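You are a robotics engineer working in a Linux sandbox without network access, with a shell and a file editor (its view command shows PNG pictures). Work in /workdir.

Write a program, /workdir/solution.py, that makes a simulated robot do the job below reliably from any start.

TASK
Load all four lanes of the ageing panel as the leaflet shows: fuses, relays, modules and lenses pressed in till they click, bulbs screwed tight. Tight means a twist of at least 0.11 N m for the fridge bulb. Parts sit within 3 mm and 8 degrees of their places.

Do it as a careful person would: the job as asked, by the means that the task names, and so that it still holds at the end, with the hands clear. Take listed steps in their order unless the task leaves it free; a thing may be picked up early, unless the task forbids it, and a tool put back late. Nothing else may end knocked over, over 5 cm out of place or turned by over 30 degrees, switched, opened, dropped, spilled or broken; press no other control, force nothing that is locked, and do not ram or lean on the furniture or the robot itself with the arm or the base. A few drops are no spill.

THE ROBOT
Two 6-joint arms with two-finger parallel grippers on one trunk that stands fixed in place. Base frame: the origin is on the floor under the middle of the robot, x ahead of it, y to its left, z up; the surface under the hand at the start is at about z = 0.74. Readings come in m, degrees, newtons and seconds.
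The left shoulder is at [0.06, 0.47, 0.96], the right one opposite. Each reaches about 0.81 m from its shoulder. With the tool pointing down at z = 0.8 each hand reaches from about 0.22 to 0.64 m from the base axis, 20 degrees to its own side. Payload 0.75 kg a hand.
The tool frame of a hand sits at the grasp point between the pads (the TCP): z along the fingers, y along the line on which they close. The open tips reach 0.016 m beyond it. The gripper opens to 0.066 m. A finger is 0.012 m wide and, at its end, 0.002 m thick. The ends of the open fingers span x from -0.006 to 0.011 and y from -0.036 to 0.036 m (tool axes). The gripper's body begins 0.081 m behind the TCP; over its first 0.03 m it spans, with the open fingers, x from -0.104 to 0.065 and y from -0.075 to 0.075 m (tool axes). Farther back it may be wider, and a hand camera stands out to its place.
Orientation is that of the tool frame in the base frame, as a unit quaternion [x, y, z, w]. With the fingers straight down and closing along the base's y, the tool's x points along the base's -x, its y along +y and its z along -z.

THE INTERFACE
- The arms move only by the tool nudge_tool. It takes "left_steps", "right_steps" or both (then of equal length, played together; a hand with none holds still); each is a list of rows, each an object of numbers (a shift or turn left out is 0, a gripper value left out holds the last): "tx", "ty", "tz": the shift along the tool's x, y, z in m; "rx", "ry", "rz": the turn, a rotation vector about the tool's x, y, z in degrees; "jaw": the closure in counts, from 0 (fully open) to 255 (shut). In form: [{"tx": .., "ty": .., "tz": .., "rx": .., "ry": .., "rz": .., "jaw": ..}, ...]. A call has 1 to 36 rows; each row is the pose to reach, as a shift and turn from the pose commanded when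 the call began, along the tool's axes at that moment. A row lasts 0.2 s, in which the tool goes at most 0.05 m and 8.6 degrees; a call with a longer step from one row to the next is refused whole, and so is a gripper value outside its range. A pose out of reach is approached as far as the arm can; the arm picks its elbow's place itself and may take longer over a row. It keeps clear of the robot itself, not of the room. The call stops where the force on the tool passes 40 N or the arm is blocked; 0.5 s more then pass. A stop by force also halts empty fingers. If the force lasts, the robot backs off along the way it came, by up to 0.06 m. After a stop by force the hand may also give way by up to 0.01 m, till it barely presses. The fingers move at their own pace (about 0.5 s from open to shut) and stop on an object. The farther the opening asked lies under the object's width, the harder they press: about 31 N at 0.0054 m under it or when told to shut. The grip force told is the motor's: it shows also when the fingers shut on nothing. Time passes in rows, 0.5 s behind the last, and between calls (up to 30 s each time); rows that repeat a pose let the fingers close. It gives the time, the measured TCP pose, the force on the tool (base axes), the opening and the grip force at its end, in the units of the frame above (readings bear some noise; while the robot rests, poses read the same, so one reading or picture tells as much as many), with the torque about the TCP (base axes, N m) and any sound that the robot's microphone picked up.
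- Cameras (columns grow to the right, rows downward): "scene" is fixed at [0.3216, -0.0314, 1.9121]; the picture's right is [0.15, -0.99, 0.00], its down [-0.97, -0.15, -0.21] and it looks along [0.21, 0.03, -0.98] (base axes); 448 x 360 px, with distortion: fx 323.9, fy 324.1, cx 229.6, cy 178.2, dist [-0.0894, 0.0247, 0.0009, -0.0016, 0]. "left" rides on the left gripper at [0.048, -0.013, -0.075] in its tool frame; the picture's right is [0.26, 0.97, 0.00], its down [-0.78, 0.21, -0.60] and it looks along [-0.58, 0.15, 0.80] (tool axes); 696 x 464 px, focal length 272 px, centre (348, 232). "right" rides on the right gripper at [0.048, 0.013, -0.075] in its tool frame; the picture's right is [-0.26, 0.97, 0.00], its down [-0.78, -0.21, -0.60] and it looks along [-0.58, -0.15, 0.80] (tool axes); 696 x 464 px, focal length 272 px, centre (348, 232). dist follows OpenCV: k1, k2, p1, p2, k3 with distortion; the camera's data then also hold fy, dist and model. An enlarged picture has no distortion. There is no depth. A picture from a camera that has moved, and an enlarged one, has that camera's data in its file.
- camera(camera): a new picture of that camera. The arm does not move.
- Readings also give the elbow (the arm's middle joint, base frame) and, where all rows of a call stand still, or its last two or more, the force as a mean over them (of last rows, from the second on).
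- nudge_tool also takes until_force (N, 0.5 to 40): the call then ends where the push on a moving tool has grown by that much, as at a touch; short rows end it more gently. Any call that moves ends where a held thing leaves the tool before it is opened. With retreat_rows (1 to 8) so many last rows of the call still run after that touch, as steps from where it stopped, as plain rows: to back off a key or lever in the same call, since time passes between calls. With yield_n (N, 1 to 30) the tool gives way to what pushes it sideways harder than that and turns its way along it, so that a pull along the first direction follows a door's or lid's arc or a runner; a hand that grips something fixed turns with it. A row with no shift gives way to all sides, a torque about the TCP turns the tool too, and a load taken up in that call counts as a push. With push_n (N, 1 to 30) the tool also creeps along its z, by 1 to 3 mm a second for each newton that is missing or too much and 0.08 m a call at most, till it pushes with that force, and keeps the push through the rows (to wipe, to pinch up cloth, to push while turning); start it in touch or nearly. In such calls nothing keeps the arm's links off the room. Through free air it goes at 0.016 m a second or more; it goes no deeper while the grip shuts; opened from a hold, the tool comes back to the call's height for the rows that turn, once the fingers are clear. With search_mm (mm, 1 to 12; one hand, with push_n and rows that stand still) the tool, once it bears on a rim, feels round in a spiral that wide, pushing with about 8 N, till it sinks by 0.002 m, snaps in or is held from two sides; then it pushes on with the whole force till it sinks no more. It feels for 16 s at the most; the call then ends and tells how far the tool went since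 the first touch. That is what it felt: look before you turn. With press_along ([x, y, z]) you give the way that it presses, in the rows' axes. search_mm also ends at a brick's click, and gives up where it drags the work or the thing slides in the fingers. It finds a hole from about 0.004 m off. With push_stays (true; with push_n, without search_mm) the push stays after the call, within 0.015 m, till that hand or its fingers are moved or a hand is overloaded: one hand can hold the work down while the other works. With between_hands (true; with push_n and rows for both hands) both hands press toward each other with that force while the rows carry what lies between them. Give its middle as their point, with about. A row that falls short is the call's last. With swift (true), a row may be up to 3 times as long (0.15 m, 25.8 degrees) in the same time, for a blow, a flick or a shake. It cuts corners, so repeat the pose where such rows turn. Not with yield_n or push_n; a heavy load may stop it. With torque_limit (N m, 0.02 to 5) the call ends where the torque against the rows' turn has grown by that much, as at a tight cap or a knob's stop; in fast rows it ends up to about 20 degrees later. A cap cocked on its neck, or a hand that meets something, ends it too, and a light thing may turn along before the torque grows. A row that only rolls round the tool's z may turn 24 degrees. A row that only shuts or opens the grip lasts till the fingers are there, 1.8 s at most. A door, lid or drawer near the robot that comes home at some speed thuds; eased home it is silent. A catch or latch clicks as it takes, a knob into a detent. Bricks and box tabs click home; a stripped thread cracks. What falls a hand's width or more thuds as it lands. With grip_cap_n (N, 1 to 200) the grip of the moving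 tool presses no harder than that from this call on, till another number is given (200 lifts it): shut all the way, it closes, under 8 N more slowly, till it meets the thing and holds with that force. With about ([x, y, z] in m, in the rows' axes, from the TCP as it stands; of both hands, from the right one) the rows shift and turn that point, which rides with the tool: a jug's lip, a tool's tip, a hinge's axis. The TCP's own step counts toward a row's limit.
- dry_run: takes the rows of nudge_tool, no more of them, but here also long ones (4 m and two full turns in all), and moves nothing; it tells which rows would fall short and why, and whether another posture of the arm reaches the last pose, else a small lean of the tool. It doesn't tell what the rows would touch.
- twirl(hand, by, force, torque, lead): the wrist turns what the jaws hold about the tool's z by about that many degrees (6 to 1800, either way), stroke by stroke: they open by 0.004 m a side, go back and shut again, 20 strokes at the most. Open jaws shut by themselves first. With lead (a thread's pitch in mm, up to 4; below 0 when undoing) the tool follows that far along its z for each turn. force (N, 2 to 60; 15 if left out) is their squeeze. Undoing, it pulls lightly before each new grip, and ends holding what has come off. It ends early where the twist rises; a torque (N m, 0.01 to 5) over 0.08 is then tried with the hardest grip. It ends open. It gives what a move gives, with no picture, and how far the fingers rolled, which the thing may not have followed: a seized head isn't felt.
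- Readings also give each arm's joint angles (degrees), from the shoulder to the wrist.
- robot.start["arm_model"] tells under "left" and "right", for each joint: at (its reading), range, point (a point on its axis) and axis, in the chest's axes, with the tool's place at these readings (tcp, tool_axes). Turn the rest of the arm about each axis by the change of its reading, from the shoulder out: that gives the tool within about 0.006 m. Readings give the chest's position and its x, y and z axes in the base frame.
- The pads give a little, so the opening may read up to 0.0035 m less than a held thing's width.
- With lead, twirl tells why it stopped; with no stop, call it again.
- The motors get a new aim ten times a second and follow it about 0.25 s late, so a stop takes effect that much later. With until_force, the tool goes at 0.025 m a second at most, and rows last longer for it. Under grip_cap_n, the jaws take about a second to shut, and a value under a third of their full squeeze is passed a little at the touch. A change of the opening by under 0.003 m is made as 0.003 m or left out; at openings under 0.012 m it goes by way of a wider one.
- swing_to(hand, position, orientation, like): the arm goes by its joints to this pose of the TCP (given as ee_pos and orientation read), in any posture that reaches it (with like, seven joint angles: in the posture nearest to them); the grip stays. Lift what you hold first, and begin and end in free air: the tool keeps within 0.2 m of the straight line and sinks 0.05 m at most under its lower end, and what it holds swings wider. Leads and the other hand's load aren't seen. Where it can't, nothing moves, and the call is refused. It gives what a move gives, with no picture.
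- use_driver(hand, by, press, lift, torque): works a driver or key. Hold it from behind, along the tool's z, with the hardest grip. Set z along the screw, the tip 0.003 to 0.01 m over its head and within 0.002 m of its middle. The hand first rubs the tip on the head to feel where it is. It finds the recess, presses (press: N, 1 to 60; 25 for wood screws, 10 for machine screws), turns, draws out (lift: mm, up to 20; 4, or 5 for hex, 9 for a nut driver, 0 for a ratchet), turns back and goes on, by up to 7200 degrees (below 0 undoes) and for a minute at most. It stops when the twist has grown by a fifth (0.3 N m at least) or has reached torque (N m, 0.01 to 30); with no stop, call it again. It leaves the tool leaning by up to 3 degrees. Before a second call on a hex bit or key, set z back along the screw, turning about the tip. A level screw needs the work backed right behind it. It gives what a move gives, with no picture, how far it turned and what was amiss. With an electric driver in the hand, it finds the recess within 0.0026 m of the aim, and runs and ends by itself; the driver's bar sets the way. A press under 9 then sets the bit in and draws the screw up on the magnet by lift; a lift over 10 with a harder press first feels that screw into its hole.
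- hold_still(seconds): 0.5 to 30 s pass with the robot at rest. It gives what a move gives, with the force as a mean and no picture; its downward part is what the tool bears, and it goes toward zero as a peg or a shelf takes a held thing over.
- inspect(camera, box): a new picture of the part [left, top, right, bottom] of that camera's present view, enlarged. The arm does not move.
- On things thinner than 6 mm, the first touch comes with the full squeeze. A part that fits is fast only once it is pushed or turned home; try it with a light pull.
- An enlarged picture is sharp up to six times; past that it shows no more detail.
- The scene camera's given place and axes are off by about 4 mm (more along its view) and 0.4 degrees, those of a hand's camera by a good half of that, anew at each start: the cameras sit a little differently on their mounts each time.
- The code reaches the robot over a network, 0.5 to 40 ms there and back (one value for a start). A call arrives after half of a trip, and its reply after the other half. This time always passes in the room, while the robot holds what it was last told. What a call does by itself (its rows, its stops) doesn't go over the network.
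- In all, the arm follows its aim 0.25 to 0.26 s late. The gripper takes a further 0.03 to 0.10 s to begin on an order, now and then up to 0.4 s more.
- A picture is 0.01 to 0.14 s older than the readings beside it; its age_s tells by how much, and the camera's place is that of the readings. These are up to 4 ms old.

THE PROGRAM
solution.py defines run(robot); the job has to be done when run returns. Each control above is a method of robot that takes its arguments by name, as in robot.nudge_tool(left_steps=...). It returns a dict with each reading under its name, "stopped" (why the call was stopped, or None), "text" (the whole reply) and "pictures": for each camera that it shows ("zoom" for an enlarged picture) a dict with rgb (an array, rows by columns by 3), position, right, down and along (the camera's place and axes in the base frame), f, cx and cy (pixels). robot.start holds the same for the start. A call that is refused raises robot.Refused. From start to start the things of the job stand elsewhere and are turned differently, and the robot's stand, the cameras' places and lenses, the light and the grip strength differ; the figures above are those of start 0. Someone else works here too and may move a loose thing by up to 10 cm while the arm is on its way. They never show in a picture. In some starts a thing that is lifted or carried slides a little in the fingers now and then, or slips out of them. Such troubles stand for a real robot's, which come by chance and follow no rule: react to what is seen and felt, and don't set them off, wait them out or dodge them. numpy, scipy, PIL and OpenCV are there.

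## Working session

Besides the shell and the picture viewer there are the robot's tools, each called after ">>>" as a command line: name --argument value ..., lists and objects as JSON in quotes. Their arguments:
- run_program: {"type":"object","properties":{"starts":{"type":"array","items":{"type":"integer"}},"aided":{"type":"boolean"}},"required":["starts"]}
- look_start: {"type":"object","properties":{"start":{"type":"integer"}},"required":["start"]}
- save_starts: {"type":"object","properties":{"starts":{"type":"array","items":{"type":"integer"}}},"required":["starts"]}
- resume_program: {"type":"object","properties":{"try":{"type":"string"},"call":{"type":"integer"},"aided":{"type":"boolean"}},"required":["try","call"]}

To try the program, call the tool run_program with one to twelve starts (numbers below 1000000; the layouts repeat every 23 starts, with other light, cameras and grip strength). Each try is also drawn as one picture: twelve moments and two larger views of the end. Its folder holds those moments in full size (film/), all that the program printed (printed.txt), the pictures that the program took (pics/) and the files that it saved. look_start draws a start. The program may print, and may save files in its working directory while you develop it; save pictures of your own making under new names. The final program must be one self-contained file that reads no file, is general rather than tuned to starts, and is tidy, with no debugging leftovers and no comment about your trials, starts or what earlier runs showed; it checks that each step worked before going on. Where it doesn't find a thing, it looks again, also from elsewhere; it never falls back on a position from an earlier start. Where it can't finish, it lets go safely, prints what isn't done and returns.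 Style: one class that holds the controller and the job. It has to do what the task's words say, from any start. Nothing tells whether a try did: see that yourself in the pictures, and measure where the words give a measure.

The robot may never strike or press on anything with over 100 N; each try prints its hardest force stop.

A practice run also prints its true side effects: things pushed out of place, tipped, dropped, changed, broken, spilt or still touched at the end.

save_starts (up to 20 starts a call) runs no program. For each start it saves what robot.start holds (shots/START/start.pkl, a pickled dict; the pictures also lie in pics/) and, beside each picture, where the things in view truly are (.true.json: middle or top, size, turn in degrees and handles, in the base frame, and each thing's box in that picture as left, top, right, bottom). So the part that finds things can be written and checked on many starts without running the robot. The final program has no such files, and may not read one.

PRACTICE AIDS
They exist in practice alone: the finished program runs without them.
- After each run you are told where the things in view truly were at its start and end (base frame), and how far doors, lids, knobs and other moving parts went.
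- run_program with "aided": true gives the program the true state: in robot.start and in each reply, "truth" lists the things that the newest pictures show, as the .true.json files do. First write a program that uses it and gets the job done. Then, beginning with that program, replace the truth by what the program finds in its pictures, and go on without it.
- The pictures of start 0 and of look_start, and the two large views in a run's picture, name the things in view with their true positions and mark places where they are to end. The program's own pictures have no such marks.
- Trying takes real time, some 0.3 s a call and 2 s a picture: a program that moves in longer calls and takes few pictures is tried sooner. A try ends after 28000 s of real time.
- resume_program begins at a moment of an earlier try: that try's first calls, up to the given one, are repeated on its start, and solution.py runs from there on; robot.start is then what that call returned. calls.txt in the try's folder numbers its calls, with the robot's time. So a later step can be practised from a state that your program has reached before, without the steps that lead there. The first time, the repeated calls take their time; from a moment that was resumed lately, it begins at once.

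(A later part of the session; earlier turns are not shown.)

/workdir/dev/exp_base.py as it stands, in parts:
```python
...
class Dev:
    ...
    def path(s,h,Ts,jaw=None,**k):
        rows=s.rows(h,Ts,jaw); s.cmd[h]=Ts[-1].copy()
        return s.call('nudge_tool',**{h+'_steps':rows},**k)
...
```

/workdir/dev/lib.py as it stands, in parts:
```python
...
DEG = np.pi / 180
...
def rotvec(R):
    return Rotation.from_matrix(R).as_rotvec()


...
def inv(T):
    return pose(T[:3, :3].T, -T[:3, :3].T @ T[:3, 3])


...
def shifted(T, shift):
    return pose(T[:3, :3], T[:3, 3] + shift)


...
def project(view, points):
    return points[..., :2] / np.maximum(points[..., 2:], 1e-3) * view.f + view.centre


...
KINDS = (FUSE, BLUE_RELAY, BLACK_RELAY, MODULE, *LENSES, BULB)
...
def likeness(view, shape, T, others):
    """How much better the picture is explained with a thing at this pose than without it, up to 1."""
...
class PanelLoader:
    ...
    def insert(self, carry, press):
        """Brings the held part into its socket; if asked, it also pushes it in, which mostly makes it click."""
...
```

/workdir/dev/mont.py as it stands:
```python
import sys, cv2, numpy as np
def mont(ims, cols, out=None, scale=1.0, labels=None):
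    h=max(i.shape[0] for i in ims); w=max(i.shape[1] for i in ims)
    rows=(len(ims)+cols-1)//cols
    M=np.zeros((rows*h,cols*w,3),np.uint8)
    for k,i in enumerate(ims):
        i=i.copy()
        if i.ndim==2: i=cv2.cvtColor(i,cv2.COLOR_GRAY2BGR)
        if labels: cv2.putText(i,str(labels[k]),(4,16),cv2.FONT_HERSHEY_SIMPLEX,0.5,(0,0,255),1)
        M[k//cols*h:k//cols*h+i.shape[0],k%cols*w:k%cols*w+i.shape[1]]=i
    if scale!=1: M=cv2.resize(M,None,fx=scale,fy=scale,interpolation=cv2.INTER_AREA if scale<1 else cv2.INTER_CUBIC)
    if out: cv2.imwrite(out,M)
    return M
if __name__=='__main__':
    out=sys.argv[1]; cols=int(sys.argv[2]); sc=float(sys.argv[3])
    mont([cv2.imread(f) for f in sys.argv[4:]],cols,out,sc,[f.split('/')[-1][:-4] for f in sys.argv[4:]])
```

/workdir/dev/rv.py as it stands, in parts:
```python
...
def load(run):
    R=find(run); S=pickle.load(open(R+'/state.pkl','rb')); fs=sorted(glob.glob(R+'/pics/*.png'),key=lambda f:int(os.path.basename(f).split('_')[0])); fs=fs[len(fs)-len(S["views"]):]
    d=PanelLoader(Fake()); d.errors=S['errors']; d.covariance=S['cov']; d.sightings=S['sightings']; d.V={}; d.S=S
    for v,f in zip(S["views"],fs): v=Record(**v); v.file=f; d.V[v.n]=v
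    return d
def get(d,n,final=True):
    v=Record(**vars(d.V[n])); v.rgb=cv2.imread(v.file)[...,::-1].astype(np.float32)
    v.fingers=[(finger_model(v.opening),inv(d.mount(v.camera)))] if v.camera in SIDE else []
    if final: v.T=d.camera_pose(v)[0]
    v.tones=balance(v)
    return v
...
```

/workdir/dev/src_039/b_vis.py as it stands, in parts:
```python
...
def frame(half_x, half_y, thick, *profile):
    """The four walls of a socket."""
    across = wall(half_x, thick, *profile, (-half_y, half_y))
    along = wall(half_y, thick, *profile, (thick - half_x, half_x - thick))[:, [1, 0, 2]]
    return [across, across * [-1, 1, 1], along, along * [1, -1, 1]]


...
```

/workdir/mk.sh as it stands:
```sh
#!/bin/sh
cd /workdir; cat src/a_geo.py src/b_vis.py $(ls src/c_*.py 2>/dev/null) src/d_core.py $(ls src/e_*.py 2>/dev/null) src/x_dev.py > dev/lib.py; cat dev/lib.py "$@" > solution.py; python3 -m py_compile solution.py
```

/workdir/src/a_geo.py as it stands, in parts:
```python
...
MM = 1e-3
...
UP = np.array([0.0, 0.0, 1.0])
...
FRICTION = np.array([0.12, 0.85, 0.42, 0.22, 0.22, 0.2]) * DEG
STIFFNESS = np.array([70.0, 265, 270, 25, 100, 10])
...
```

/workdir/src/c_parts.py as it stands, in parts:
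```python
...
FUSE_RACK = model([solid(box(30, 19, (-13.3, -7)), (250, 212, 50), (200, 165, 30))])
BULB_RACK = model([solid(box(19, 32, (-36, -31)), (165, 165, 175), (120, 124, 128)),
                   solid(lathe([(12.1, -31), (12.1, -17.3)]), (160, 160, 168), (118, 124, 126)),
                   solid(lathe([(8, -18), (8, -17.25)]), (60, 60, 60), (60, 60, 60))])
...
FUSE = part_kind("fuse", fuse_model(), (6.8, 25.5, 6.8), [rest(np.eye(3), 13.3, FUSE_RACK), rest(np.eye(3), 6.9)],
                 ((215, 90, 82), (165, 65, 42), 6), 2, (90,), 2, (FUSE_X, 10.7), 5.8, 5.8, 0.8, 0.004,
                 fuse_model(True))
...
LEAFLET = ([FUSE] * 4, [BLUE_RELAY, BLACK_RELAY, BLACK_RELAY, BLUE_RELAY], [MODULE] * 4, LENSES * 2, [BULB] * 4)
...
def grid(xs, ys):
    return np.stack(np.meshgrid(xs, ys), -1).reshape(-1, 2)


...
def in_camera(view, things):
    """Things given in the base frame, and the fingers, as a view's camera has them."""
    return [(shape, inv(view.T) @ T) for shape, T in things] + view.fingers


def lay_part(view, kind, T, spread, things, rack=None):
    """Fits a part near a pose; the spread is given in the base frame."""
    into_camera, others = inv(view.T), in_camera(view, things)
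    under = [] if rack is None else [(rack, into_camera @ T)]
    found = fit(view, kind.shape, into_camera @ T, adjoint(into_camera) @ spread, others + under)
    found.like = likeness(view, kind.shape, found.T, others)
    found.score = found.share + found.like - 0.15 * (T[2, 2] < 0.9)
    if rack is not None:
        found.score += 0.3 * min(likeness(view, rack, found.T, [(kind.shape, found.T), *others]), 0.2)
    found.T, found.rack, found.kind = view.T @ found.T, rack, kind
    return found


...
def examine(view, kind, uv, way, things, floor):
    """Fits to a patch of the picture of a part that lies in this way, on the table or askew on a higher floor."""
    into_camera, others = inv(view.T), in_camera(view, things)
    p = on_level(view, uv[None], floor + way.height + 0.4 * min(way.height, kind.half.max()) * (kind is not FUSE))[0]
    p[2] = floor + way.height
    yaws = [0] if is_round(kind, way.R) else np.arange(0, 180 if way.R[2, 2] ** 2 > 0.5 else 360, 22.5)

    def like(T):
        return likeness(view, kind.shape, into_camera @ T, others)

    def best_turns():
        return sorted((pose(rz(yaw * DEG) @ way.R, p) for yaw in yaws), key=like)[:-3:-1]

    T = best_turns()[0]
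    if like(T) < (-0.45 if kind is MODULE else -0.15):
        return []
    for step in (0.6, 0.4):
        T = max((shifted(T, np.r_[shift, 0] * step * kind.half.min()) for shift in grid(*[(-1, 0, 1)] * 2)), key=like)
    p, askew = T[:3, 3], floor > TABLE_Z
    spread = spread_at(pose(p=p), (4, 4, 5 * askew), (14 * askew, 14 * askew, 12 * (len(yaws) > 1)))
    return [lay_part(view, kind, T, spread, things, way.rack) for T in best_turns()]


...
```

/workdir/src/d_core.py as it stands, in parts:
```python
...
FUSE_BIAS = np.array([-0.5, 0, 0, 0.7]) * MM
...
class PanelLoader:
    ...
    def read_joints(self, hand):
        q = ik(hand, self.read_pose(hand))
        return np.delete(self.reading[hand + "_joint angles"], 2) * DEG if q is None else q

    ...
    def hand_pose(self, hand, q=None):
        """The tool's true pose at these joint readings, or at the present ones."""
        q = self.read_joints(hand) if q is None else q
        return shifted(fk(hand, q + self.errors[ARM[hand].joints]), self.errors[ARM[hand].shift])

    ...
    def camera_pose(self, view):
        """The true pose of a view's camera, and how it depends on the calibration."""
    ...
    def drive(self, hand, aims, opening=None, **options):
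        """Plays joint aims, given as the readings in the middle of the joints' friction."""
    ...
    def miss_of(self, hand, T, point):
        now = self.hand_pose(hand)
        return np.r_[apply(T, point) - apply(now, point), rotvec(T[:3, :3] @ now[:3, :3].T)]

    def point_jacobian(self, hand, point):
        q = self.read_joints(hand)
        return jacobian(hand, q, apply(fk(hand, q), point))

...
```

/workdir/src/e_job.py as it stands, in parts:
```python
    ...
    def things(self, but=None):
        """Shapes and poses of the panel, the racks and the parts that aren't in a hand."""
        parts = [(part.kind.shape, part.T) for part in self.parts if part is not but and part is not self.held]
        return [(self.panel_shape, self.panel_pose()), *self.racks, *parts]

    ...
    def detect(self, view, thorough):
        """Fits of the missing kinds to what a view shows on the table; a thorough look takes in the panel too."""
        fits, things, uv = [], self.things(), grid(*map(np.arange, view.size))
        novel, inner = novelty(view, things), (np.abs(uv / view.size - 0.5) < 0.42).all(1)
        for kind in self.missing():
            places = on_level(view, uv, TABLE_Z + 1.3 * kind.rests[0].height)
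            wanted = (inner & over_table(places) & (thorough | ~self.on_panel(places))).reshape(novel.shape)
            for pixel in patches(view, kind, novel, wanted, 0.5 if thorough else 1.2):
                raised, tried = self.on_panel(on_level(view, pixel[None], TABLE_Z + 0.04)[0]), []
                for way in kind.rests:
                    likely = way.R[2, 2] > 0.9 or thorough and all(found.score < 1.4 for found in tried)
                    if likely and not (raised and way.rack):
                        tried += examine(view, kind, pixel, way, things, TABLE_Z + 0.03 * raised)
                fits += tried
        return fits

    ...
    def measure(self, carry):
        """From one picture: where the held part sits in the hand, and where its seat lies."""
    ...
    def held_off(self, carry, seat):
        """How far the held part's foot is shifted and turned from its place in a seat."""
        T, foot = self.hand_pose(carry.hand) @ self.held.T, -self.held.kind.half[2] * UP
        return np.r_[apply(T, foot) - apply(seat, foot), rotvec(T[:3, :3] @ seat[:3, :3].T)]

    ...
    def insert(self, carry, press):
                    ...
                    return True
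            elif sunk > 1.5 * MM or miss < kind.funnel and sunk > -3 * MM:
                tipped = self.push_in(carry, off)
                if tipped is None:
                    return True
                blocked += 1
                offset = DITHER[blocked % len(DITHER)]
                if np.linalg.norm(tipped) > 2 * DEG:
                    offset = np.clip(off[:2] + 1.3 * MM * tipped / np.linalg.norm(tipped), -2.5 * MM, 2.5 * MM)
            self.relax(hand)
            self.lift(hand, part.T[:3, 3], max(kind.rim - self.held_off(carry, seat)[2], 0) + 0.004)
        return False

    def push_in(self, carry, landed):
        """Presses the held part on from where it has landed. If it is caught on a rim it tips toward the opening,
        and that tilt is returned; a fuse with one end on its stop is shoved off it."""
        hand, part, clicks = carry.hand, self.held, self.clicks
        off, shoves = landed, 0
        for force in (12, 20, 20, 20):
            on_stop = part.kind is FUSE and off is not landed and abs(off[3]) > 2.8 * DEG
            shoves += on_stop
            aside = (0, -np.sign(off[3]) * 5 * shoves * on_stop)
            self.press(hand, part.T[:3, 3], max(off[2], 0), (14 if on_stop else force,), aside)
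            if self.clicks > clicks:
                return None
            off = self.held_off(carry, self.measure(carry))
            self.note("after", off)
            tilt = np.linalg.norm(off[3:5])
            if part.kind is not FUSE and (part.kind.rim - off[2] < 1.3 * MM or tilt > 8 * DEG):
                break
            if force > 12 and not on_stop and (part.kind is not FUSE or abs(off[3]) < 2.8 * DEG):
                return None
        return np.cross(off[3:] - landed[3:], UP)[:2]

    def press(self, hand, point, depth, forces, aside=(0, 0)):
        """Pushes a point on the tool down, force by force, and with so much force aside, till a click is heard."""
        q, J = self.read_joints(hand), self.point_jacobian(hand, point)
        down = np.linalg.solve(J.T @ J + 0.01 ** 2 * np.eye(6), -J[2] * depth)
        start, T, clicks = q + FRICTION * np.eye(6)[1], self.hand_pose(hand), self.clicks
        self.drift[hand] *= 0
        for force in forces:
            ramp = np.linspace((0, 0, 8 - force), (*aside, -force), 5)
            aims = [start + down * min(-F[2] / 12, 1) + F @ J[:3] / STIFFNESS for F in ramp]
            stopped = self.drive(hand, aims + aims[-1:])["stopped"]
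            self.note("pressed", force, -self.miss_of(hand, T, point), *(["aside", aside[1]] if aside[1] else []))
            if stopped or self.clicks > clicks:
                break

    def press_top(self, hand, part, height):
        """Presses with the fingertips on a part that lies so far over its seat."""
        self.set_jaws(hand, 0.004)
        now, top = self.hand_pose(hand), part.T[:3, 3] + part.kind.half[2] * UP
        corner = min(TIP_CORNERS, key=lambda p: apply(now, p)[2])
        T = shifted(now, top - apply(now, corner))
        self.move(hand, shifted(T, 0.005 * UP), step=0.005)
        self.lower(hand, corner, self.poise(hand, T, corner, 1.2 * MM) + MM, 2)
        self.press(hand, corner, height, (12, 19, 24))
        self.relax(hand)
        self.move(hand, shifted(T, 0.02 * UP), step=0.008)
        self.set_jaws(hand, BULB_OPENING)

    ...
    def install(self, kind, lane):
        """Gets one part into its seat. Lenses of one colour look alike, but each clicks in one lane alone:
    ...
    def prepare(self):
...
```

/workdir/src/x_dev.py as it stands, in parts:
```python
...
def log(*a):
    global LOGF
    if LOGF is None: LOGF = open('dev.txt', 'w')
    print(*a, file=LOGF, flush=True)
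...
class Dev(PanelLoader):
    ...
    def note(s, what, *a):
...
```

```bash
cd /workdir; for s in 7 8 11 13; do echo "--- $s"; python3 dev/brief.py 40:$s 0 999 600 | sed 's/ c[0-9.]* / /'; done
```

```text
--- 7
== fuse 3
  #27 l 8/40>0 -90/40: f(0.91,0.86) [0.1 -0.4 6.4]
  #63 r 90/35>3 90/35: f(0.96,0.92) [-0.1 2.5 6.2] p12:4.6 h(0.90|0,0,1|7,0,-1) {-0.0 3.4 2.3|6 0} p14:0.5 aside-5.0:-0.1 {0.1 3.4 2.3|6 -0} p14:1.4 aside-10.0:-0.4 {0.2 3.1 2.4|6 -1} p14:4.2 aside-15.0:-3.8 h(0.88|-0,3,4|2,0,-0) {0.1 2.4 2.5|6 -1} [0.2 2.0 6.0] TROUBLE carry NOTE refused the pose is out of reach
  #113 r 89/14>3 91/20: f(0.89,0.87) [0.0 2.9 6.0] p12:4.9 h(0.94|-0,-0,1|7,0,-0) {0.1 3.5 2.4|7 0} p14:0.7 aside-5.0:-0.2 {0.1 3.5 2.4|7 -0} p14:3.0 aside-10.0:-1.9 h(0.93|-0,2,3|2,0,-1) {0.2 3.6 2.3|7 -1} p14:4.5 aside-15.0:-4.4 h(0.93|-0,4,4|3,0,0) {0.4 3.2 2.0|7 -2} TROUBLE carry f(0.91,0.91)
  #167 r 91/15>3 91/15: f(0.89,0.87) [0.0 2.7 6.2] p12:4.5 h(0.92|0,-0,1|6,0,-1) {0.1 3.3 2.6|6 -0} p14:0.5 aside-5.0:0.1 {0.2 3.5 2.4|7 -1} p14:3.5 aside-10.0:-2.5 h(0.93|-0,2,4|2,0,-1) {0.3 2.9 2.6|7 -1} p14:5.2 aside-15.0:-5.2 h(0.91|-0,4,5|3,0,-0) {0.3 1.7 2.6|7 -2} [0.1 1.5 5.9] p12:3.0 {0.2 1.5 4.6|1 -0} p20:2.0 {0.1 1.6 3.4|4 -0} p14:-0.0 aside-5.0:0.1 {0.1 1.6 3.5|4 -0} p14:-0.0 aside-10.0:0.1 {0.2 1.6 3.8|4 -1} TROUBLE carry f(0.89,0.89)
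  #224 r 91/10>3 91/10: f(0.86,0.87) [2.1 3.5 5.6] [0.1 2.9 6.0] p12:4.9 h(0.94|-0,-0,1|7,0,-0) {0.1 3.4 2.5|7 -0} p14:0.6 aside-5.0:0.1 {0.2 3.4 2.5|7 -1} p14:2.1 aside-10.0:-1.6 {0.2 3.4 2.5|7 -2} p14:7.3 aside-15.0:-6.5 h(0.93|-0,5,8|4,0,-0) {0.1 2.1 2.4|7 -2} [0.1 2.3 6.3] p12:5.3 h(0.96|-0,-0,3|3,-0,-0) {0.0 2.5 3.9|3 -1} p14:0.1 aside-5.0:0.1 {0.1 2.5 4.1|3 -1} p14:0.0 aside-10.0:0.2 {0.2 2.5 4.3|3 -2} p14:-0.1 aside-15.0:0.2 {0.4 2.4 4.6|2 -3} TROUBLE carry f(0.90,0.92)
  #292 r 91/27>3 91/25: f(0.90,0.91) [0.1 3.2 6.2] p12:5.1 h(0.93|0,-0,1|7,0,-0) {0.2 3.5 2.5|6 -1} p14:0.4 aside-5.0:-0.3 {0.2 3.4 2.5|7 -1} p14:4.4 aside-10.0:-3.0 h(0.90|-0,3,4|2,0,-1) {0.4 3.2 2.2|7 -2} p14:2.0 aside-15.0:-1.6 {0.5 2.9 2.3|7 -2} [0.1 1.4 5.9] p12:5.4 h(0.95|-0,-0,2|5,0,-0) {0.1 1.2 2.5|5 -0} p14:0.3 aside-5.0:0.0 {0.2 1.3 2.4|5 -1} p14:0.3 aside-10.0:-0.2 {0.3 1.4 2.3|6 -1} p14:0.3 aside-15.0:0.2 {0.4 1.4 2.4|6 -2} TROUBLE carry NOTE ABORT carry
--- 8
== fuse 3
  #27 l -1/40>0 -90/40: f(0.95,0.89) [0.1 -1.4 6.3]
  #66 r 89/40>3 90/40: f(0.93,0.93) [-0.1 2.9 5.6] p12:4.1 h(0.91|0,-0,1|7,0,-0) {0.1 3.2 2.4|6 -0} p14:0.3 aside-5.0:-0.3 {0.1 3.0 2.4|6 -0} p14:0.4 aside-10.0:-0.4 {0.1 3.2 2.3|6 -0} SNAP p14:3.9 aside-15.0:-4.0 H(0.96|0.1 -0.8 0.7|2 1 0)
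== fuse 2
  #93 l -2/40>0 -90/40: f(0.92,0.87) [-0.1 -0.1 6.5]
  #113 r 90/41>2 90/40: f(0.92,0.92) [-0.0 -1.5 6.3] p12:4.5 h(0.88|-0,0,1|-5,-0,-0) {-0.0 -1.9 2.5|-6 -1} p14:0.1 aside5.0:0.1 {0.0 -2.2 2.6|-6 -1} p14:-0.1 aside10.0:0.3 {0.1 -2.0 2.5|-6 -1} p14:1.8 aside15.0:3.2 {0.0 1.7 0.7|-2 -1} [-0.0 0.4 6.0] SNAP p12:5.7 H(0.97|-0.0 -0.4 0.6|-1 -1 0)
== fuse 1
  #154 l -2/40>0 -90/40: f(0.92,0.85) [-0.1 -0.8 6.6]
  #175 r 90/41>1 90/40: f(0.94,0.93) [-0.1 1.9 6.5] p12:4.1 h(0.91|0,0,0|6,0,0) {0.0 2.7 2.9|5 -1} p14:0.6 aside-5.0:-0.2 {0.1 2.8 2.5|6 -1} p14:0.2 aside-10.0:-0.3 {0.1 2.2 2.8|6 -2} p14:1.9 aside-15.0:-2.6 {0.3 1.0 2.1|5 -3} SNAP h(0.92|0,1,-0|-4,-0,1) POP [-0.1 0.5 6.2] SNAP p12:6.0 H(0.91|-0.1 -0.1 0.8|-1 0 0)
== fuse 0
  #212 l -2/35>0 -90/35: f(0.97,0.89) [0.1 -2.1 6.5] p12:3.9 h(0.92|0,-0,1|-5,-0,0) {0.1 -2.5 3.3|-4 -1} p14:1.5 aside5.0:0.3 {0.4 -3.1 2.2|-6 -2} p14:0.7 aside10.0:0.6 {0.5 -3.3 2.2|-7 -3} p14:2.9 aside15.0:3.4 {0.8 -0.9 1.0|-4 -5} SNAP FSTOP [0.1 0.1 2.3] p12:2.2 {0.2 0.1 0.3|-2 -0} p20:0.9 {0.3 -0.1 -0.2|-1 -1} H(0.93|0.2 0.0 -0.2|-1 -0 -0)
--- 11
== fuse 3
  #27 l -4/40>0 -90/40: f(0.93,0.88) [0.0 -0.3 6.2]
  #65 r 90/40>3 90/40: f(0.94,0.95) [0.3 3.7 5.7] [0.1 2.7 5.8] p12:4.2 h(0.90|0,-0,1|6,0,-0) {0.1 3.4 2.4|6 -0} p14:0.2 aside-5.0:-0.0 {-0.0 2.6 2.5|6 0} p14:0.2 aside-10.0:0.0 {0.1 3.6 2.2|6 0} p14:2.8 aside-15.0:-3.4 {0.1 1.1 0.8|3 0} [0.1 2.5 6.2] [0.2 2.7 5.8] [0.2 1.9 5.8] p12:1.2 {0.2 2.4 4.2|1 -0} p20:3.8 h(0.87|0,0,1|6,0,-0) {0.4 2.4 1.8|6 -1} p14:0.2 aside-5.0:0.1 {0.3 1.9 2.0|6 -1} p14:1.2 aside-10.0:-1.2 {0.3 0.6 0.5|3 -1} TROUBLE carry NOTE refused the pose is out of reach
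  #144 r 90/18>3 90/15: f(0.87,0.79) h(0.95|-0,-0,1|10,0,-0) [0.2 3.5 6.1] [0.0 2.8 6.3] p12:4.2 h(0.94|-0,-0,1|6,0,-0) {0.2 3.4 3.1|6 -0} p14:0.6 aside-5.0:0.1 {0.1 3.5 2.8|7 -1} p14:0.1 aside-10.0:0.1 {0.2 3.6 2.7|7 -1} p14:1.4 aside-15.0:-2.8 {0.3 0.8 2.3|6 -2} SNAP TROUBLE carry POP h(0.94|-0,0,0|-5,0,0) f(0.90,0.89)
  #205 r 90/11>3 90/10: f(0.92,0.91) [0.2 1.4 6.2] [0.2 3.8 5.8] [0.0 3.2 6.2] p12:3.2 h(0.95|0,-0,1|5,0,-0) {0.2 3.6 3.6|4 -0} p14:1.3 aside-5.0:0.1 {0.1 3.6 2.8|7 -1} p14:0.2 aside-10.0:0.0 {0.2 3.6 2.7|7 -1} p14:1.8 aside-15.0:-3.3 {0.5 1.5 2.0|7 -2} SNAP h(0.91|0,1,0|-5,-0,0) [0.1 -0.4 2.1] p12:2.2 {0.2 0.1 -0.8|2 -0} p20:-0.0 {0.2 0.1 -0.8|2 0} H(0.88|0.0 -0.8 0.3|1 -0 -0)
== fuse 2
  #270 none
== fuse 1
  #274 none
== fuse 0
  #294 l -3/35>0 -90/35: f(0.93,0.90) [0.1 -0.9 6.5] [0.1 -2.1 6.0] p12:3.2 h(0.92|0,-0,0|-4,-0,0) {0.3 -2.8 3.5|-4 -2} p14:1.6 aside5.0:0.3 {0.4 -3.2 2.4|-7 -2} p14:0.2 aside10.0:0.2 {0.5 -3.1 2.3|-7 -3} p14:0.5 aside15.0:0.9 {0.8 -2.4 2.3|-6 -4} [0.2 -1.5 5.0] SNAP p12:5.6 H(0.91|0.0 -0.1 0.5|0 -1 -0)
--- 13
== fuse 3
  #27 l -5/40>0 -90/40: f(0.88,0.85) [0.0 -1.5 6.4]
  #63 r 90/40>3 90/40: f(0.94,0.93) [0.0 0.1 5.8] [-0.1 -1.6 6.1] p12:4.6 h(0.88|0,0,0|-4,-0,-1) {0.1 -1.6 2.2|-6 0} p14:0.8 aside5.0:0.6 {0.1 -1.2 2.1|-6 0} p14:-0.0 aside10.0:0.3 {0.1 -0.8 1.9|-5 1} p14:1.4 aside15.0:2.6 {-0.1 0.8 1.7|-5 2} [-1.1 -3.5 4.5] [0.1 -0.9 5.9] p12:3.5 {0.1 -0.9 3.2|-3 -0} p14:1.2 aside5.0:0.1 {0.1 -1.2 2.4|-6 -0} p14:-0.1 aside10.0:0.3 {0.2 -0.9 2.3|-6 0} p14:1.4 aside15.0:2.8 {0.0 1.7 1.3|-4 1} [0.1 1.3 5.9] [0.1 1.5 6.0] [0.1 0.3 5.9] SNAP p12:5.5 H(0.91|0.1 -0.3 0.7|-1 -1 0)
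== fuse 2
  #149 l -5/40>0 -90/40: f(0.90,0.86) [0.2 -1.5 6.0]
  #169 r 90/40>2 90/40: f(0.97,0.95) [-0.1 2.3 5.9] p12:4.3 h(0.90|0,0,1|7,0,-1) {-0.0 3.0 2.5|6 -0} p14:0.4 aside-5.0:-0.2 {0.1 2.9 2.5|6 -1} p14:0.5 aside-10.0:-0.6 {0.2 3.4 2.3|6 -1} p14:3.3 aside-15.0:-3.4 {-0.1 0.2 1.1|3 -1} [-0.1 0.6 5.8] SNAP p12:6.4 H(0.93|-0.0 -0.1 0.1|0 1 0)
== fuse 1
  #205 l -5/30>0 -90/30: f(0.92,0.86) [0.1 -0.9 6.2]
  #226 r 90/39>1 90/40: f(0.94,0.91) [-0.1 -0.7 6.3] [-0.1 -0.8 6.1] [-0.1 -1.3 6.4] p12:2.1 {0.0 -1.3 4.5|-1 -1} p20:2.9 {0.1 -1.1 2.5|-5 -2} p14:0.0 aside5.0:0.2 {0.2 -1.0 2.5|-5 -2} SNAP p14:2.3 aside10.0:1.3 H(0.94|-0.1 0.2 0.6|-0 -0 0)
== fuse 0
  #269 l -5/30>0 -90/30: f(0.95,0.87) [-0.0 0.3 6.3] [-0.2 0.8 6.4] p12:2.5 {-0.0 0.5 4.2|1 0} p20:2.7 {-0.1 0.9 2.5|5 0} p14:0.2 aside-5.0:-0.5 {0.1 0.4 2.1|5 0} p14:1.2 aside-10.0:-1.3 {0.1 -1.8 0.8|2 1} FSTOP [0.2 -0.8 2.2] SNAP p12:3.1 H(0.84|0.1 0.2 -0.0|-1 0 -0)
```

```bash
cd /workdir; ls runs/040_start11/*.pkl; python3 - <<'E'
import sys; sys.path.insert(0,'/workdir/dev')
from rv import *
for f in sorted(glob.glob('/workdir/runs/040_start11/state_*.pkl'))[1:4]:
    S=pickle.load(open(f,'rb')); print(f)
    print([(p['T'][:3,3].round(3).tolist(),p['socket'],p['home'],(rotvec(p['T'][:3,:3])/DEG).round().tolist()) for p in S['parts'] if p['kind']==0], len(S['parts']), len(S['racks']))
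E
grep -n "PLAN" runs/040_start11/dev.txt | cut -c1-220
```

```text
runs/040_start11/state.pkl
runs/040_start11/state_0045.pkl
runs/040_start11/state_0271.pkl
runs/040_start11/state_0292.pkl
runs/040_start11/state_0312.pkl
/workdir/runs/040_start11/state_0271.pkl
[([0.552, 0.314, 0.747], None, False, [-0.0, 0.0, 86.0]), ([0.545, 0.2, 0.747], None, False, [-0.0, 0.0, 86.0]), ([0.549, 0.256, 0.747], None, False, [-0.0, 0.0, 87.0]), ([0.522, -0.201, 0.776], 3, True, [0.0, -0.0, 0.0])] 20 8
/workdir/runs/040_start11/state_0292.pkl
[([0.522, -0.201, 0.776], 3, True, [0.0, -0.0, 0.0]), ([0.545, 0.201, 0.747], None, False, [-0.0, 0.0, 86.0]), ([0.549, 0.256, 0.747], None, False, [-0.0, 0.0, 87.0]), ([0.553, 0.315, 0.747], None, False, [-0.0, -0.0, 87.0])] 20 8
/workdir/runs/040_start11/state_0312.pkl
[([0.522, -0.201, 0.776], 3, True, [0.0, -0.0, 0.0]), ([0.549, 0.256, 0.747], None, False, [-0.0, 0.0, 87.0]), ([0.553, 0.315, 0.747], None, False, [-0.0, 0.0, 86.0]), ([0.544, 0.2, 0.753], None, False, [-0.0, 0.0, 87.0])] 20 8
40:PLAN fuse left cost 14.1 from [0.539 0.139 0.753] yaw -4 lean 40 q [43, 46, 88, -61, 27, 95] to 0 [0.519 0.009 0.781] yaw -90 lean 40 q [35, 59, 54, 45, 49, -75]
72:PLAN fuse right cost 4.5 from [0.519 0.008 0.782] yaw 90 lean 40 q [37, 62, 48, 40, 52, -78] to 3 [ 0.52  -0.202  0.775] yaw 90 lean 40 q [16, 44, 86, 51, 52, -112]
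217:PLAN fuse right cost 1.4 from [ 0.519 -0.202  0.791] yaw 90 lean 18 q [25, 37, 87, 18, 43, -82] to 3 [ 0.522 -0.201  0.775] yaw 90 lean 15 q [25, 44, 76, 16, 55, -77]
294:PLAN fuse right cost 1.6 from [ 0.522 -0.204  0.781] yaw 90 lean 11 q [28, 39, 85, 7, 44, -72] to 3 [ 0.522 -0.201  0.775] yaw 90 lean 10 q [27, 45, 73, 9, 59, -72]
419:PLAN none
424:PLAN none
428:PLAN fuse left cost 3.8 from [0.544 0.2   0.753] yaw -3 lean 35 q [35, 41, 95, -52, 21, 82] to 0 [0.52  0.009 0.775] yaw -90 lean 35 q [36, 61, 49, 37, 52, -67]
```

```bash
cd /workdir; cat > dev/t41.py <<'E'
import sys; sys.path.insert(0,'/workdir/dev')
from rv import *
for R in sorted(glob.glob('/workdir/runs/039_*'))[::2]:
    d=load(R); S=pickle.load(open(sorted(glob.glob(R+'/state_*.pkl'))[0],'rb')); out={0:[],6:[]}; off=[]
    for p in S['parts']:
        if p['kind'] not in out: continue
        kind=KINDS[p['kind']]; l=[]
        for n,v in d.V.items():
            if v.camera=='scene' and 26<n<47:
                v.T=d.camera_pose(v)[0]; T=inv(v.T)@p['T']; uv=project(v,T[:3,3])
                if (np.abs(uv/v.size-0.5)<0.4).all():
                    v=get(d,n); l.append(likeness(v,kind.rests[0].rack,T,[(kind.shape,T)]))
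                    T2=inv(v.T)@shifted(p['T'],[-0.09,0,0]); off.append(round(likeness(v,kind.rests[0].rack,T2,[(kind.shape,T2)]),2))
        out[p['kind']].append((round(min(l),2),round(max(l),2)))
    print(R[-8:],out,max(off),np.median(off))
E
python3 dev/t41.py
```

```text
_start10 {0: [(0.27, 0.29), (0.33, 0.36), (0.02, 0.05), (0.35, 0.35)], 6: [(0.19, 0.23), (0.24, 0.27), (0.24, 0.25), (0.15, 0.17)]} -0.23 -1.0
_start12 {0: [(0.01, 0.02), (0.28, 0.29), (0.24, 0.24), (0.0, 0.01)], 6: [(0.2, 0.28), (0.28, 0.32), (0.31, 0.31)]} -0.41 -1.2
_start14 {0: [(0.52, 0.52), (0.23, 0.24), (0.09, 0.09), (0.52, 0.52)], 6: [(0.28, 0.28), (0.53, 0.54), (0.52, 0.54), (0.31, 0.31)]} -0.19 -1.3
_start16 {0: [(0.1, 0.12), (0.1, 0.12), (-0.15, -0.14), (-0.05, -0.04)], 6: [(0.22, 0.23), (0.42, 0.43), (0.41, 0.42), (0.3, 0.31)]} -0.29 -1.0
9_start6 {0: [(-0.15, -0.15), (0.14, 0.17), (-0.11, -0.1), (0.14, 0.15)], 6: [(0.34, 0.36), (0.24, 0.26), (0.3, 0.34), (0.16, 0.21)]} -0.25 -1.24
9_start8 {0: [(-0.05, -0.04), (0.16, 0.16), (-0.08, -0.08), (0.17, 0.17)], 6: [(0.34, 0.35), (0.17, 0.21), (0.28, 0.29), (0.18, 0.22)]} -0.38 -0.9099999999999999
```

```bash
cd /workdir; cat > dev/ed.py <<'E'
class Ed:
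    def __init__(s,f): s.f='/workdir/'+f; s.s=open(s.f).read()
    def cut(s,a,b,new): i=s.s.index(a); j=s.s.index(b,i) if b else len(s.s); s.s=s.s[:i]+new+s.s[j:]; s.w()
    def rep(s,a,b): assert s.s.count(a)==1,(a,s.s.count(a)); s.s=s.s.replace(a,b); s.w()
    def w(s): open(s.f,'w').write(s.s)
A,B,C,D,J,X=[Ed('src/'+f) for f in ('a_geo.py','b_vis.py','c_parts.py','d_core.py','e_job.py','x_dev.py')]
E
PYTHONPATH=dev python3 - <<'E'
from ed import *
C.rep('''def lay_part(view, kind, T, spread, things, rack=None):
    """Fits a part near a pose; the spread is given in the base frame."""
    into_camera, others = inv(view.T), in_camera(view, things)
''','''def lay_part(view, kind, way, T, spread, things):
    """Fits a part that lies in this way near a pose; the spread is given in the base frame."""
    into_camera, others, rack = inv(view.T), in_camera(view, things), way.rack
''')
C.rep("0.15 * (T[2, 2] < 0.9)","0.15 * (way is not kind.rests[0])")
C.rep("found.score += 0.3 * min(likeness(view, rack, found.T, [(kind.shape, found.T), *others]), 0.2)","found.score += min(likeness(view, rack, found.T, [(kind.shape, found.T), *others]) + 0.25, 0.05)")
C.rep("lay_part(view, kind, T, spread, things, way.rack)","lay_part(view, kind, way, T, spread, things)")
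C.rep("5.8, 5.8, 0.8, 0.004","5.8, 5.8, 0.6, 0.004")
J.rep("""        fits, things, uv = [], self.things(), grid(*map(np.arange, view.size))
""","""        things = [(shape, T) for shape, T in self.things() if shape not in (FUSE_RACK, BULB_RACK)]
        fits, uv = [], grid(*map(np.arange, view.size))
""".replace("shape not in (FUSE_RACK, BULB_RACK)","shape is not FUSE_RACK and shape is not BULB_RACK"))
J.rep("likely = way.R[2, 2] > 0.9 or thorough","likely = way is kind.rests[0] or thorough")
J.cut('    def push_in(','    def press_top(','''    def push_in(self, carry, landed):
        """Presses the held part on from where it has landed. If it is caught on a rim or a stop, it tips toward
        the opening, and that tilt is returned."""
        hand, part, clicks, off = carry.hand, self.held, self.clicks, landed
        for force in (12, 20):
            self.press(hand, part.T[:3, 3], max(off[2], 0), (force,))
            if self.clicks == clicks:
                off = self.held_off(carry, self.measure(carry))
                self.note("after", off)
            if self.clicks > clicks:
                return None
            if part.kind is FUSE:
                caught = abs(off[3]) > 2.8 * DEG
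            else:
                caught = part.kind.rim - off[2] < 1.3 * MM or np.linalg.norm(off[3:5]) > 8 * DEG
            if caught:
                return np.cross(off[3:] - landed[3:], UP)[:2] * [part.kind is not FUSE, 1]
        return None

    def press(self, hand, point, depth, forces):
        """Pushes a point on the tool straight down, force by force, till a click is heard."""
        q, J = self.read_joints(hand), self.point_jacobian(hand, point)
        down = np.linalg.solve(J.T @ J + 0.01 ** 2 * np.eye(6), -J[2] * depth)
        start, T, clicks = q + FRICTION * np.eye(6)[1], self.hand_pose(hand), self.clicks
        self.drift[hand] *= 0
        for force in forces:
            ramp = np.linspace(force - 8, force, 5)
            aims = [start + down * min(f / 12, 1) - J[2] * f / STIFFNESS for f in ramp]
            stopped = self.drive(hand, aims + aims[-1:])["stopped"]
            self.note("pressed", force, -self.miss_of(hand, T, point))
            if stopped or self.clicks > clicks:
                break

''')
J.rep("""                    offset = np.clip(off[:2] + 1.3 * MM * tipped / np.linalg.norm(tipped), -2.5 * MM, 2.5 * MM)
""","""                    offset = np.clip(off[:2] + 1.2 * MM * tipped / np.linalg.norm(tipped), -2.5 * MM, 2.5 * MM)
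""")
E
cat > dev/x2.py <<'E'
def go(d):
    d.prepare(); s=1 if int(d.robot.start['left_ee_pos'][0]*1e4)%2 else -1
    FUSE_BIAS[:]=FUSE_BIAS+np.array([0,-1.4,0,-1.4])*MM*s
    log('   NOTE sign',s)
    for lane in (3,2,1,0): d.install(FUSE,lane)
    for lane in (3,2,1,0): d.install(LEAFLET[1][lane],lane)
E
./mk.sh dev/x2.py
```

```text
(no output)
```

>>> run_program --starts '[6,7,11,13]' --aided true

```text
start 6: the program ran to its end; ended at 590 s after 388 calls; force stops 0; side effects: none; picture: runs/041_start6/film.png
truly, at the start (base frame, m): banded fuse middle [0.547, 0.312, 0.753], turned 11.0 degrees; banded fuse middle [0.558, 0.255, 0.753], turned 11.0 degrees; banded fuse middle [0.569, 0.201, 0.753], turned 11.0 degrees; banded fuse middle [0.581, 0.142, 0.753], turned 11.0 degrees; blue relay middle [0.364, 0.18, 0.758], turned -94.0 degrees; black relay middle [0.386, 0.073, 0.758], turned -98.0 degrees; black relay middle [0.446, 0.171, 0.758], turned -60.0 degrees; blue relay middle [0.441, 0.233, 0.758], turned -121.0 degrees; chip module middle [0.508, -0.328, 0.746], turned -91.0 degrees; chip module middle [0.489, -0.395, 0.746], turned -110.0 degrees; chip module middle [0.377, -0.34, 0.746], turned -93.0 degrees; chip module middle [0.485, -0.501, 0.746], turned -56.0 degrees; clear lens middle [0.643, -0.296, 0.751], turned -94.0 degrees; orange lens middle [0.72, -0.394, 0.751], turned -82.0 degrees; clear lens middle [0.608, -0.39, 0.751], turned -97.0 degrees; orange lens middle [0.635, -0.488, 0.751], turned -116.0 degrees
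truly, at the end (base frame, m): banded fuse middle [0.521, 0.005, 0.775], turned -90.0 degrees; banded fuse middle [0.521, -0.065, 0.775], turned -90.0 degrees; banded fuse middle [0.521, -0.135, 0.775], turned -90.0 degrees; banded fuse middle [0.521, -0.206, 0.775], turned -90.0 degrees; blue relay middle [0.563, -0.205, 0.782], turned -89.0 degrees; black relay middle [0.563, -0.135, 0.782], turned -88.0 degrees; black relay middle [0.563, -0.066, 0.783], turned -91.0 degrees; blue relay middle [0.563, 0.006, 0.783], turned -89.0 degrees; chip module middle [0.508, -0.328, 0.746], turned -91.0 degrees; chip module middle [0.489, -0.395, 0.746], turned -110.0 degrees; chip module middle [0.377, -0.34, 0.746], turned -93.0 degrees; chip module middle [0.485, -0.501, 0.746], turned -56.0 degrees; clear lens middle [0.643, -0.296, 0.751], turned -94.0 degrees; orange lens middle [0.72, -0.394, 0.751], turned -82.0 degrees; clear lens middle [0.608, -0.39, 0.751], turned -97.0 degrees; orange lens middle [0.635, -0.488, 0.751], turned -116.0 degrees

start 7: the program ran to its end; ended at 697 s after 468 calls; force stops 0; side effects: none; picture: runs/041_start7/film.png
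truly, at the start (base frame, m): banded fuse middle [0.546, 0.323, 0.753], turned 8.0 degrees; banded fuse middle [0.554, 0.266, 0.753], turned 8.0 degrees; banded fuse middle [0.562, 0.21, 0.753], turned 8.0 degrees; banded fuse middle [0.571, 0.151, 0.753], turned 8.0 degrees; blue relay middle [0.369, 0.214, 0.758], turned -121.0 degrees; black relay middle [0.438, 0.122, 0.758], turned -108.0 degrees; black relay middle [0.489, 0.147, 0.758], turned -68.0 degrees; blue relay middle [0.431, 0.214, 0.758], turned -117.0 degrees; chip module middle [0.375, -0.268, 0.746], turned -77.0 degrees; chip module middle [0.511, -0.381, 0.746], turned -53.0 degrees; chip module middle [0.413, -0.451, 0.746], turned -91.0 degrees; chip module middle [0.45, -0.501, 0.746], turned -79.0 degrees; clear lens middle [0.685, -0.328, 0.751], turned -89.0 degrees; orange lens middle [0.713, -0.418, 0.751], turned -110.0 degrees; clear lens middle [0.563, -0.31, 0.751], turned -79.0 degrees; orange lens middle [0.626, -0.538, 0.751], turned -89.0 degrees
truly, at the end (base frame, m): banded fuse middle [0.546, 0.322, 0.753], turned 8.0 degrees; banded fuse middle [0.521, 0.005, 0.775], turned -90.0 degrees; banded fuse middle [0.521, -0.136, 0.775], turned -90.0 degrees; banded fuse middle [0.521, -0.205, 0.775], turned -90.0 degrees; blue relay middle [0.358, 0.015, 0.754], turned 149.0 degrees; black relay middle [0.563, -0.136, 0.783], turned -89.0 degrees; black relay middle [0.563, -0.065, 0.783], turned -92.0 degrees; blue relay middle [0.563, -0.205, 0.782], turned -89.0 degrees; chip module middle [0.375, -0.268, 0.746], turned -77.0 degrees; chip module middle [0.511, -0.381, 0.746], turned -53.0 degrees; chip module middle [0.413, -0.451, 0.746], turned -91.0 degrees; chip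 module middle [0.45, -0.501, 0.746], turned -79.0 degrees; clear lens middle [0.685, -0.328, 0.751], turned -89.0 degrees; orange lens middle [0.713, -0.418, 0.751], turned -110.0 degrees; clear lens middle [0.563, -0.31, 0.751], turned -79.0 degrees; orange lens middle [0.626, -0.538, 0.751], turned -89.0 degrees
ABORT carry

start 11: the program ran to its end; ended at 607 s after 421 calls; force stops 0; side effects: none; picture: runs/041_start11/film.png
truly, at the start (base frame, m): banded fuse middle [0.554, 0.309, 0.753], turned -4.0 degrees; banded fuse middle [0.55, 0.251, 0.753], turned -4.0 degrees; banded fuse middle [0.546, 0.196, 0.753], turned -4.0 degrees; banded fuse middle [0.542, 0.136, 0.753], turned -4.0 degrees; blue relay middle [0.405, 0.307, 0.758], turned -60.0 degrees; black relay middle [0.396, 0.107, 0.758], turned -120.0 degrees; black relay middle [0.466, 0.102, 0.758], turned -69.0 degrees; blue relay middle [0.383, 0.229, 0.758], turned -94.0 degrees; chip module middle [0.519, -0.334, 0.746], turned -125.0 degrees; chip module middle [0.422, -0.335, 0.746], turned -51.0 degrees; chip module middle [0.448, -0.434, 0.746], turned -56.0 degrees; chip module middle [0.491, -0.531, 0.746], turned -60.0 degrees; clear lens middle [0.657, -0.321, 0.751], turned -110.0 degrees; orange lens middle [0.671, -0.479, 0.751], turned -124.0 degrees; clear lens middle [0.662, -0.395, 0.751], turned -109.0 degrees; orange lens middle [0.584, -0.549, 0.751], turned -80.0 degrees
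truly, at the end (base frame, m): banded fuse middle [0.521, 0.005, 0.775], turned -90.0 degrees; banded fuse middle [0.521, -0.136, 0.775], turned -90.0 degrees; banded fuse middle [0.521, -0.205, 0.775], turned -90.0 degrees; blue relay middle [0.563, 0.006, 0.783], turned -90.0 degrees; black relay middle [0.563, -0.066, 0.783], turned -89.0 degrees; black relay middle [0.563, -0.135, 0.782], turned -91.0 degrees; blue relay middle [0.563, -0.205, 0.783], turned -89.0 degrees; chip module middle [0.519, -0.334, 0.746], turned -125.0 degrees; chip module middle [0.422, -0.335, 0.746], turned -51.0 degrees; chip module middle [0.448, -0.434, 0.746], turned -56.0 degrees; chip module middle [0.491, -0.531, 0.746], turned -60.0 degrees; clear lens middle [0.657, -0.321, 0.751], turned -110.0 degrees; orange lens middle [0.671, -0.479, 0.751], turned -124.0 degrees; clear lens middle [0.662, -0.395, 0.751], turned -109.0 degrees; orange lens middle [0.584, -0.549, 0.751], turned -80.0 degrees; fridge bulb middle [0.652, 0.303, 0.776], turned -92.0 degrees

start 13: the program ran to its end; ended at 699 s after 495 calls; force stops 0; side effects: none; picture: runs/041_start13/film.png
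truly, at the start (base frame, m): banded fuse middle [0.575, 0.34, 0.753], turned -5.0 degrees; banded fuse middle [0.57, 0.282, 0.753], turned -5.0 degrees; banded fuse middle [0.565, 0.227, 0.753], turned -5.0 degrees; banded fuse middle [0.56, 0.167, 0.753], turned -5.0 degrees; blue relay middle [0.38, 0.298, 0.758], turned -109.0 degrees; black relay middle [0.395, 0.122, 0.758], turned -110.0 degrees; black relay middle [0.498, 0.109, 0.758], turned -102.0 degrees; blue relay middle [0.373, 0.222, 0.758], turned -90.0 degrees; chip module middle [0.441, -0.303, 0.746], turned -89.0 degrees; chip module middle [0.402, -0.377, 0.746], turned -119.0 degrees; chip module middle [0.495, -0.379, 0.746], turned -122.0 degrees; chip module middle [0.466, -0.529, 0.746], turned -104.0 degrees; clear lens middle [0.575, -0.322, 0.751], turned -115.0 degrees; orange lens middle [0.497, -0.464, 0.751], turned -52.0 degrees; clear lens middle [0.667, -0.308, 0.751], turned -103.0 degrees; orange lens middle [0.683, -0.451, 0.751], turned -60.0 degrees
truly, at the end (base frame, m): banded fuse middle [0.521, 0.005, 0.775], turned -90.0 degrees; banded fuse middle [0.521, -0.064, 0.775], turned -90.0 degrees; banded fuse middle [0.521, -0.136, 0.775], turned -90.0 degrees; banded fuse middle [0.521, -0.205, 0.775], turned -90.0 degrees; blue relay middle [0.562, 0.005, 0.783], turned -90.0 degrees; black relay middle [0.562, -0.065, 0.783], turned -89.0 degrees; black relay middle [0.562, -0.135, 0.782], turned -91.0 degrees; blue relay middle [0.563, -0.205, 0.782], turned -89.0 degrees; chip module middle [0.441, -0.303, 0.746], turned -89.0 degrees; chip module middle [0.402, -0.377, 0.746], turned -119.0 degrees; chip module middle [0.495, -0.379, 0.746], turned -122.0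 degrees; clear lens middle [0.575, -0.322, 0.751], turned -115.0 degrees; orange lens middle [0.497, -0.464, 0.751], turned -52.0 degrees; clear lens middle [0.667, -0.308, 0.751], turned -103.0 degrees; orange lens middle [0.683, -0.451, 0.751], turned -60.0 degrees; fridge bulb middle [0.645, 0.353, 0.776], turned -90.0 degrees
```

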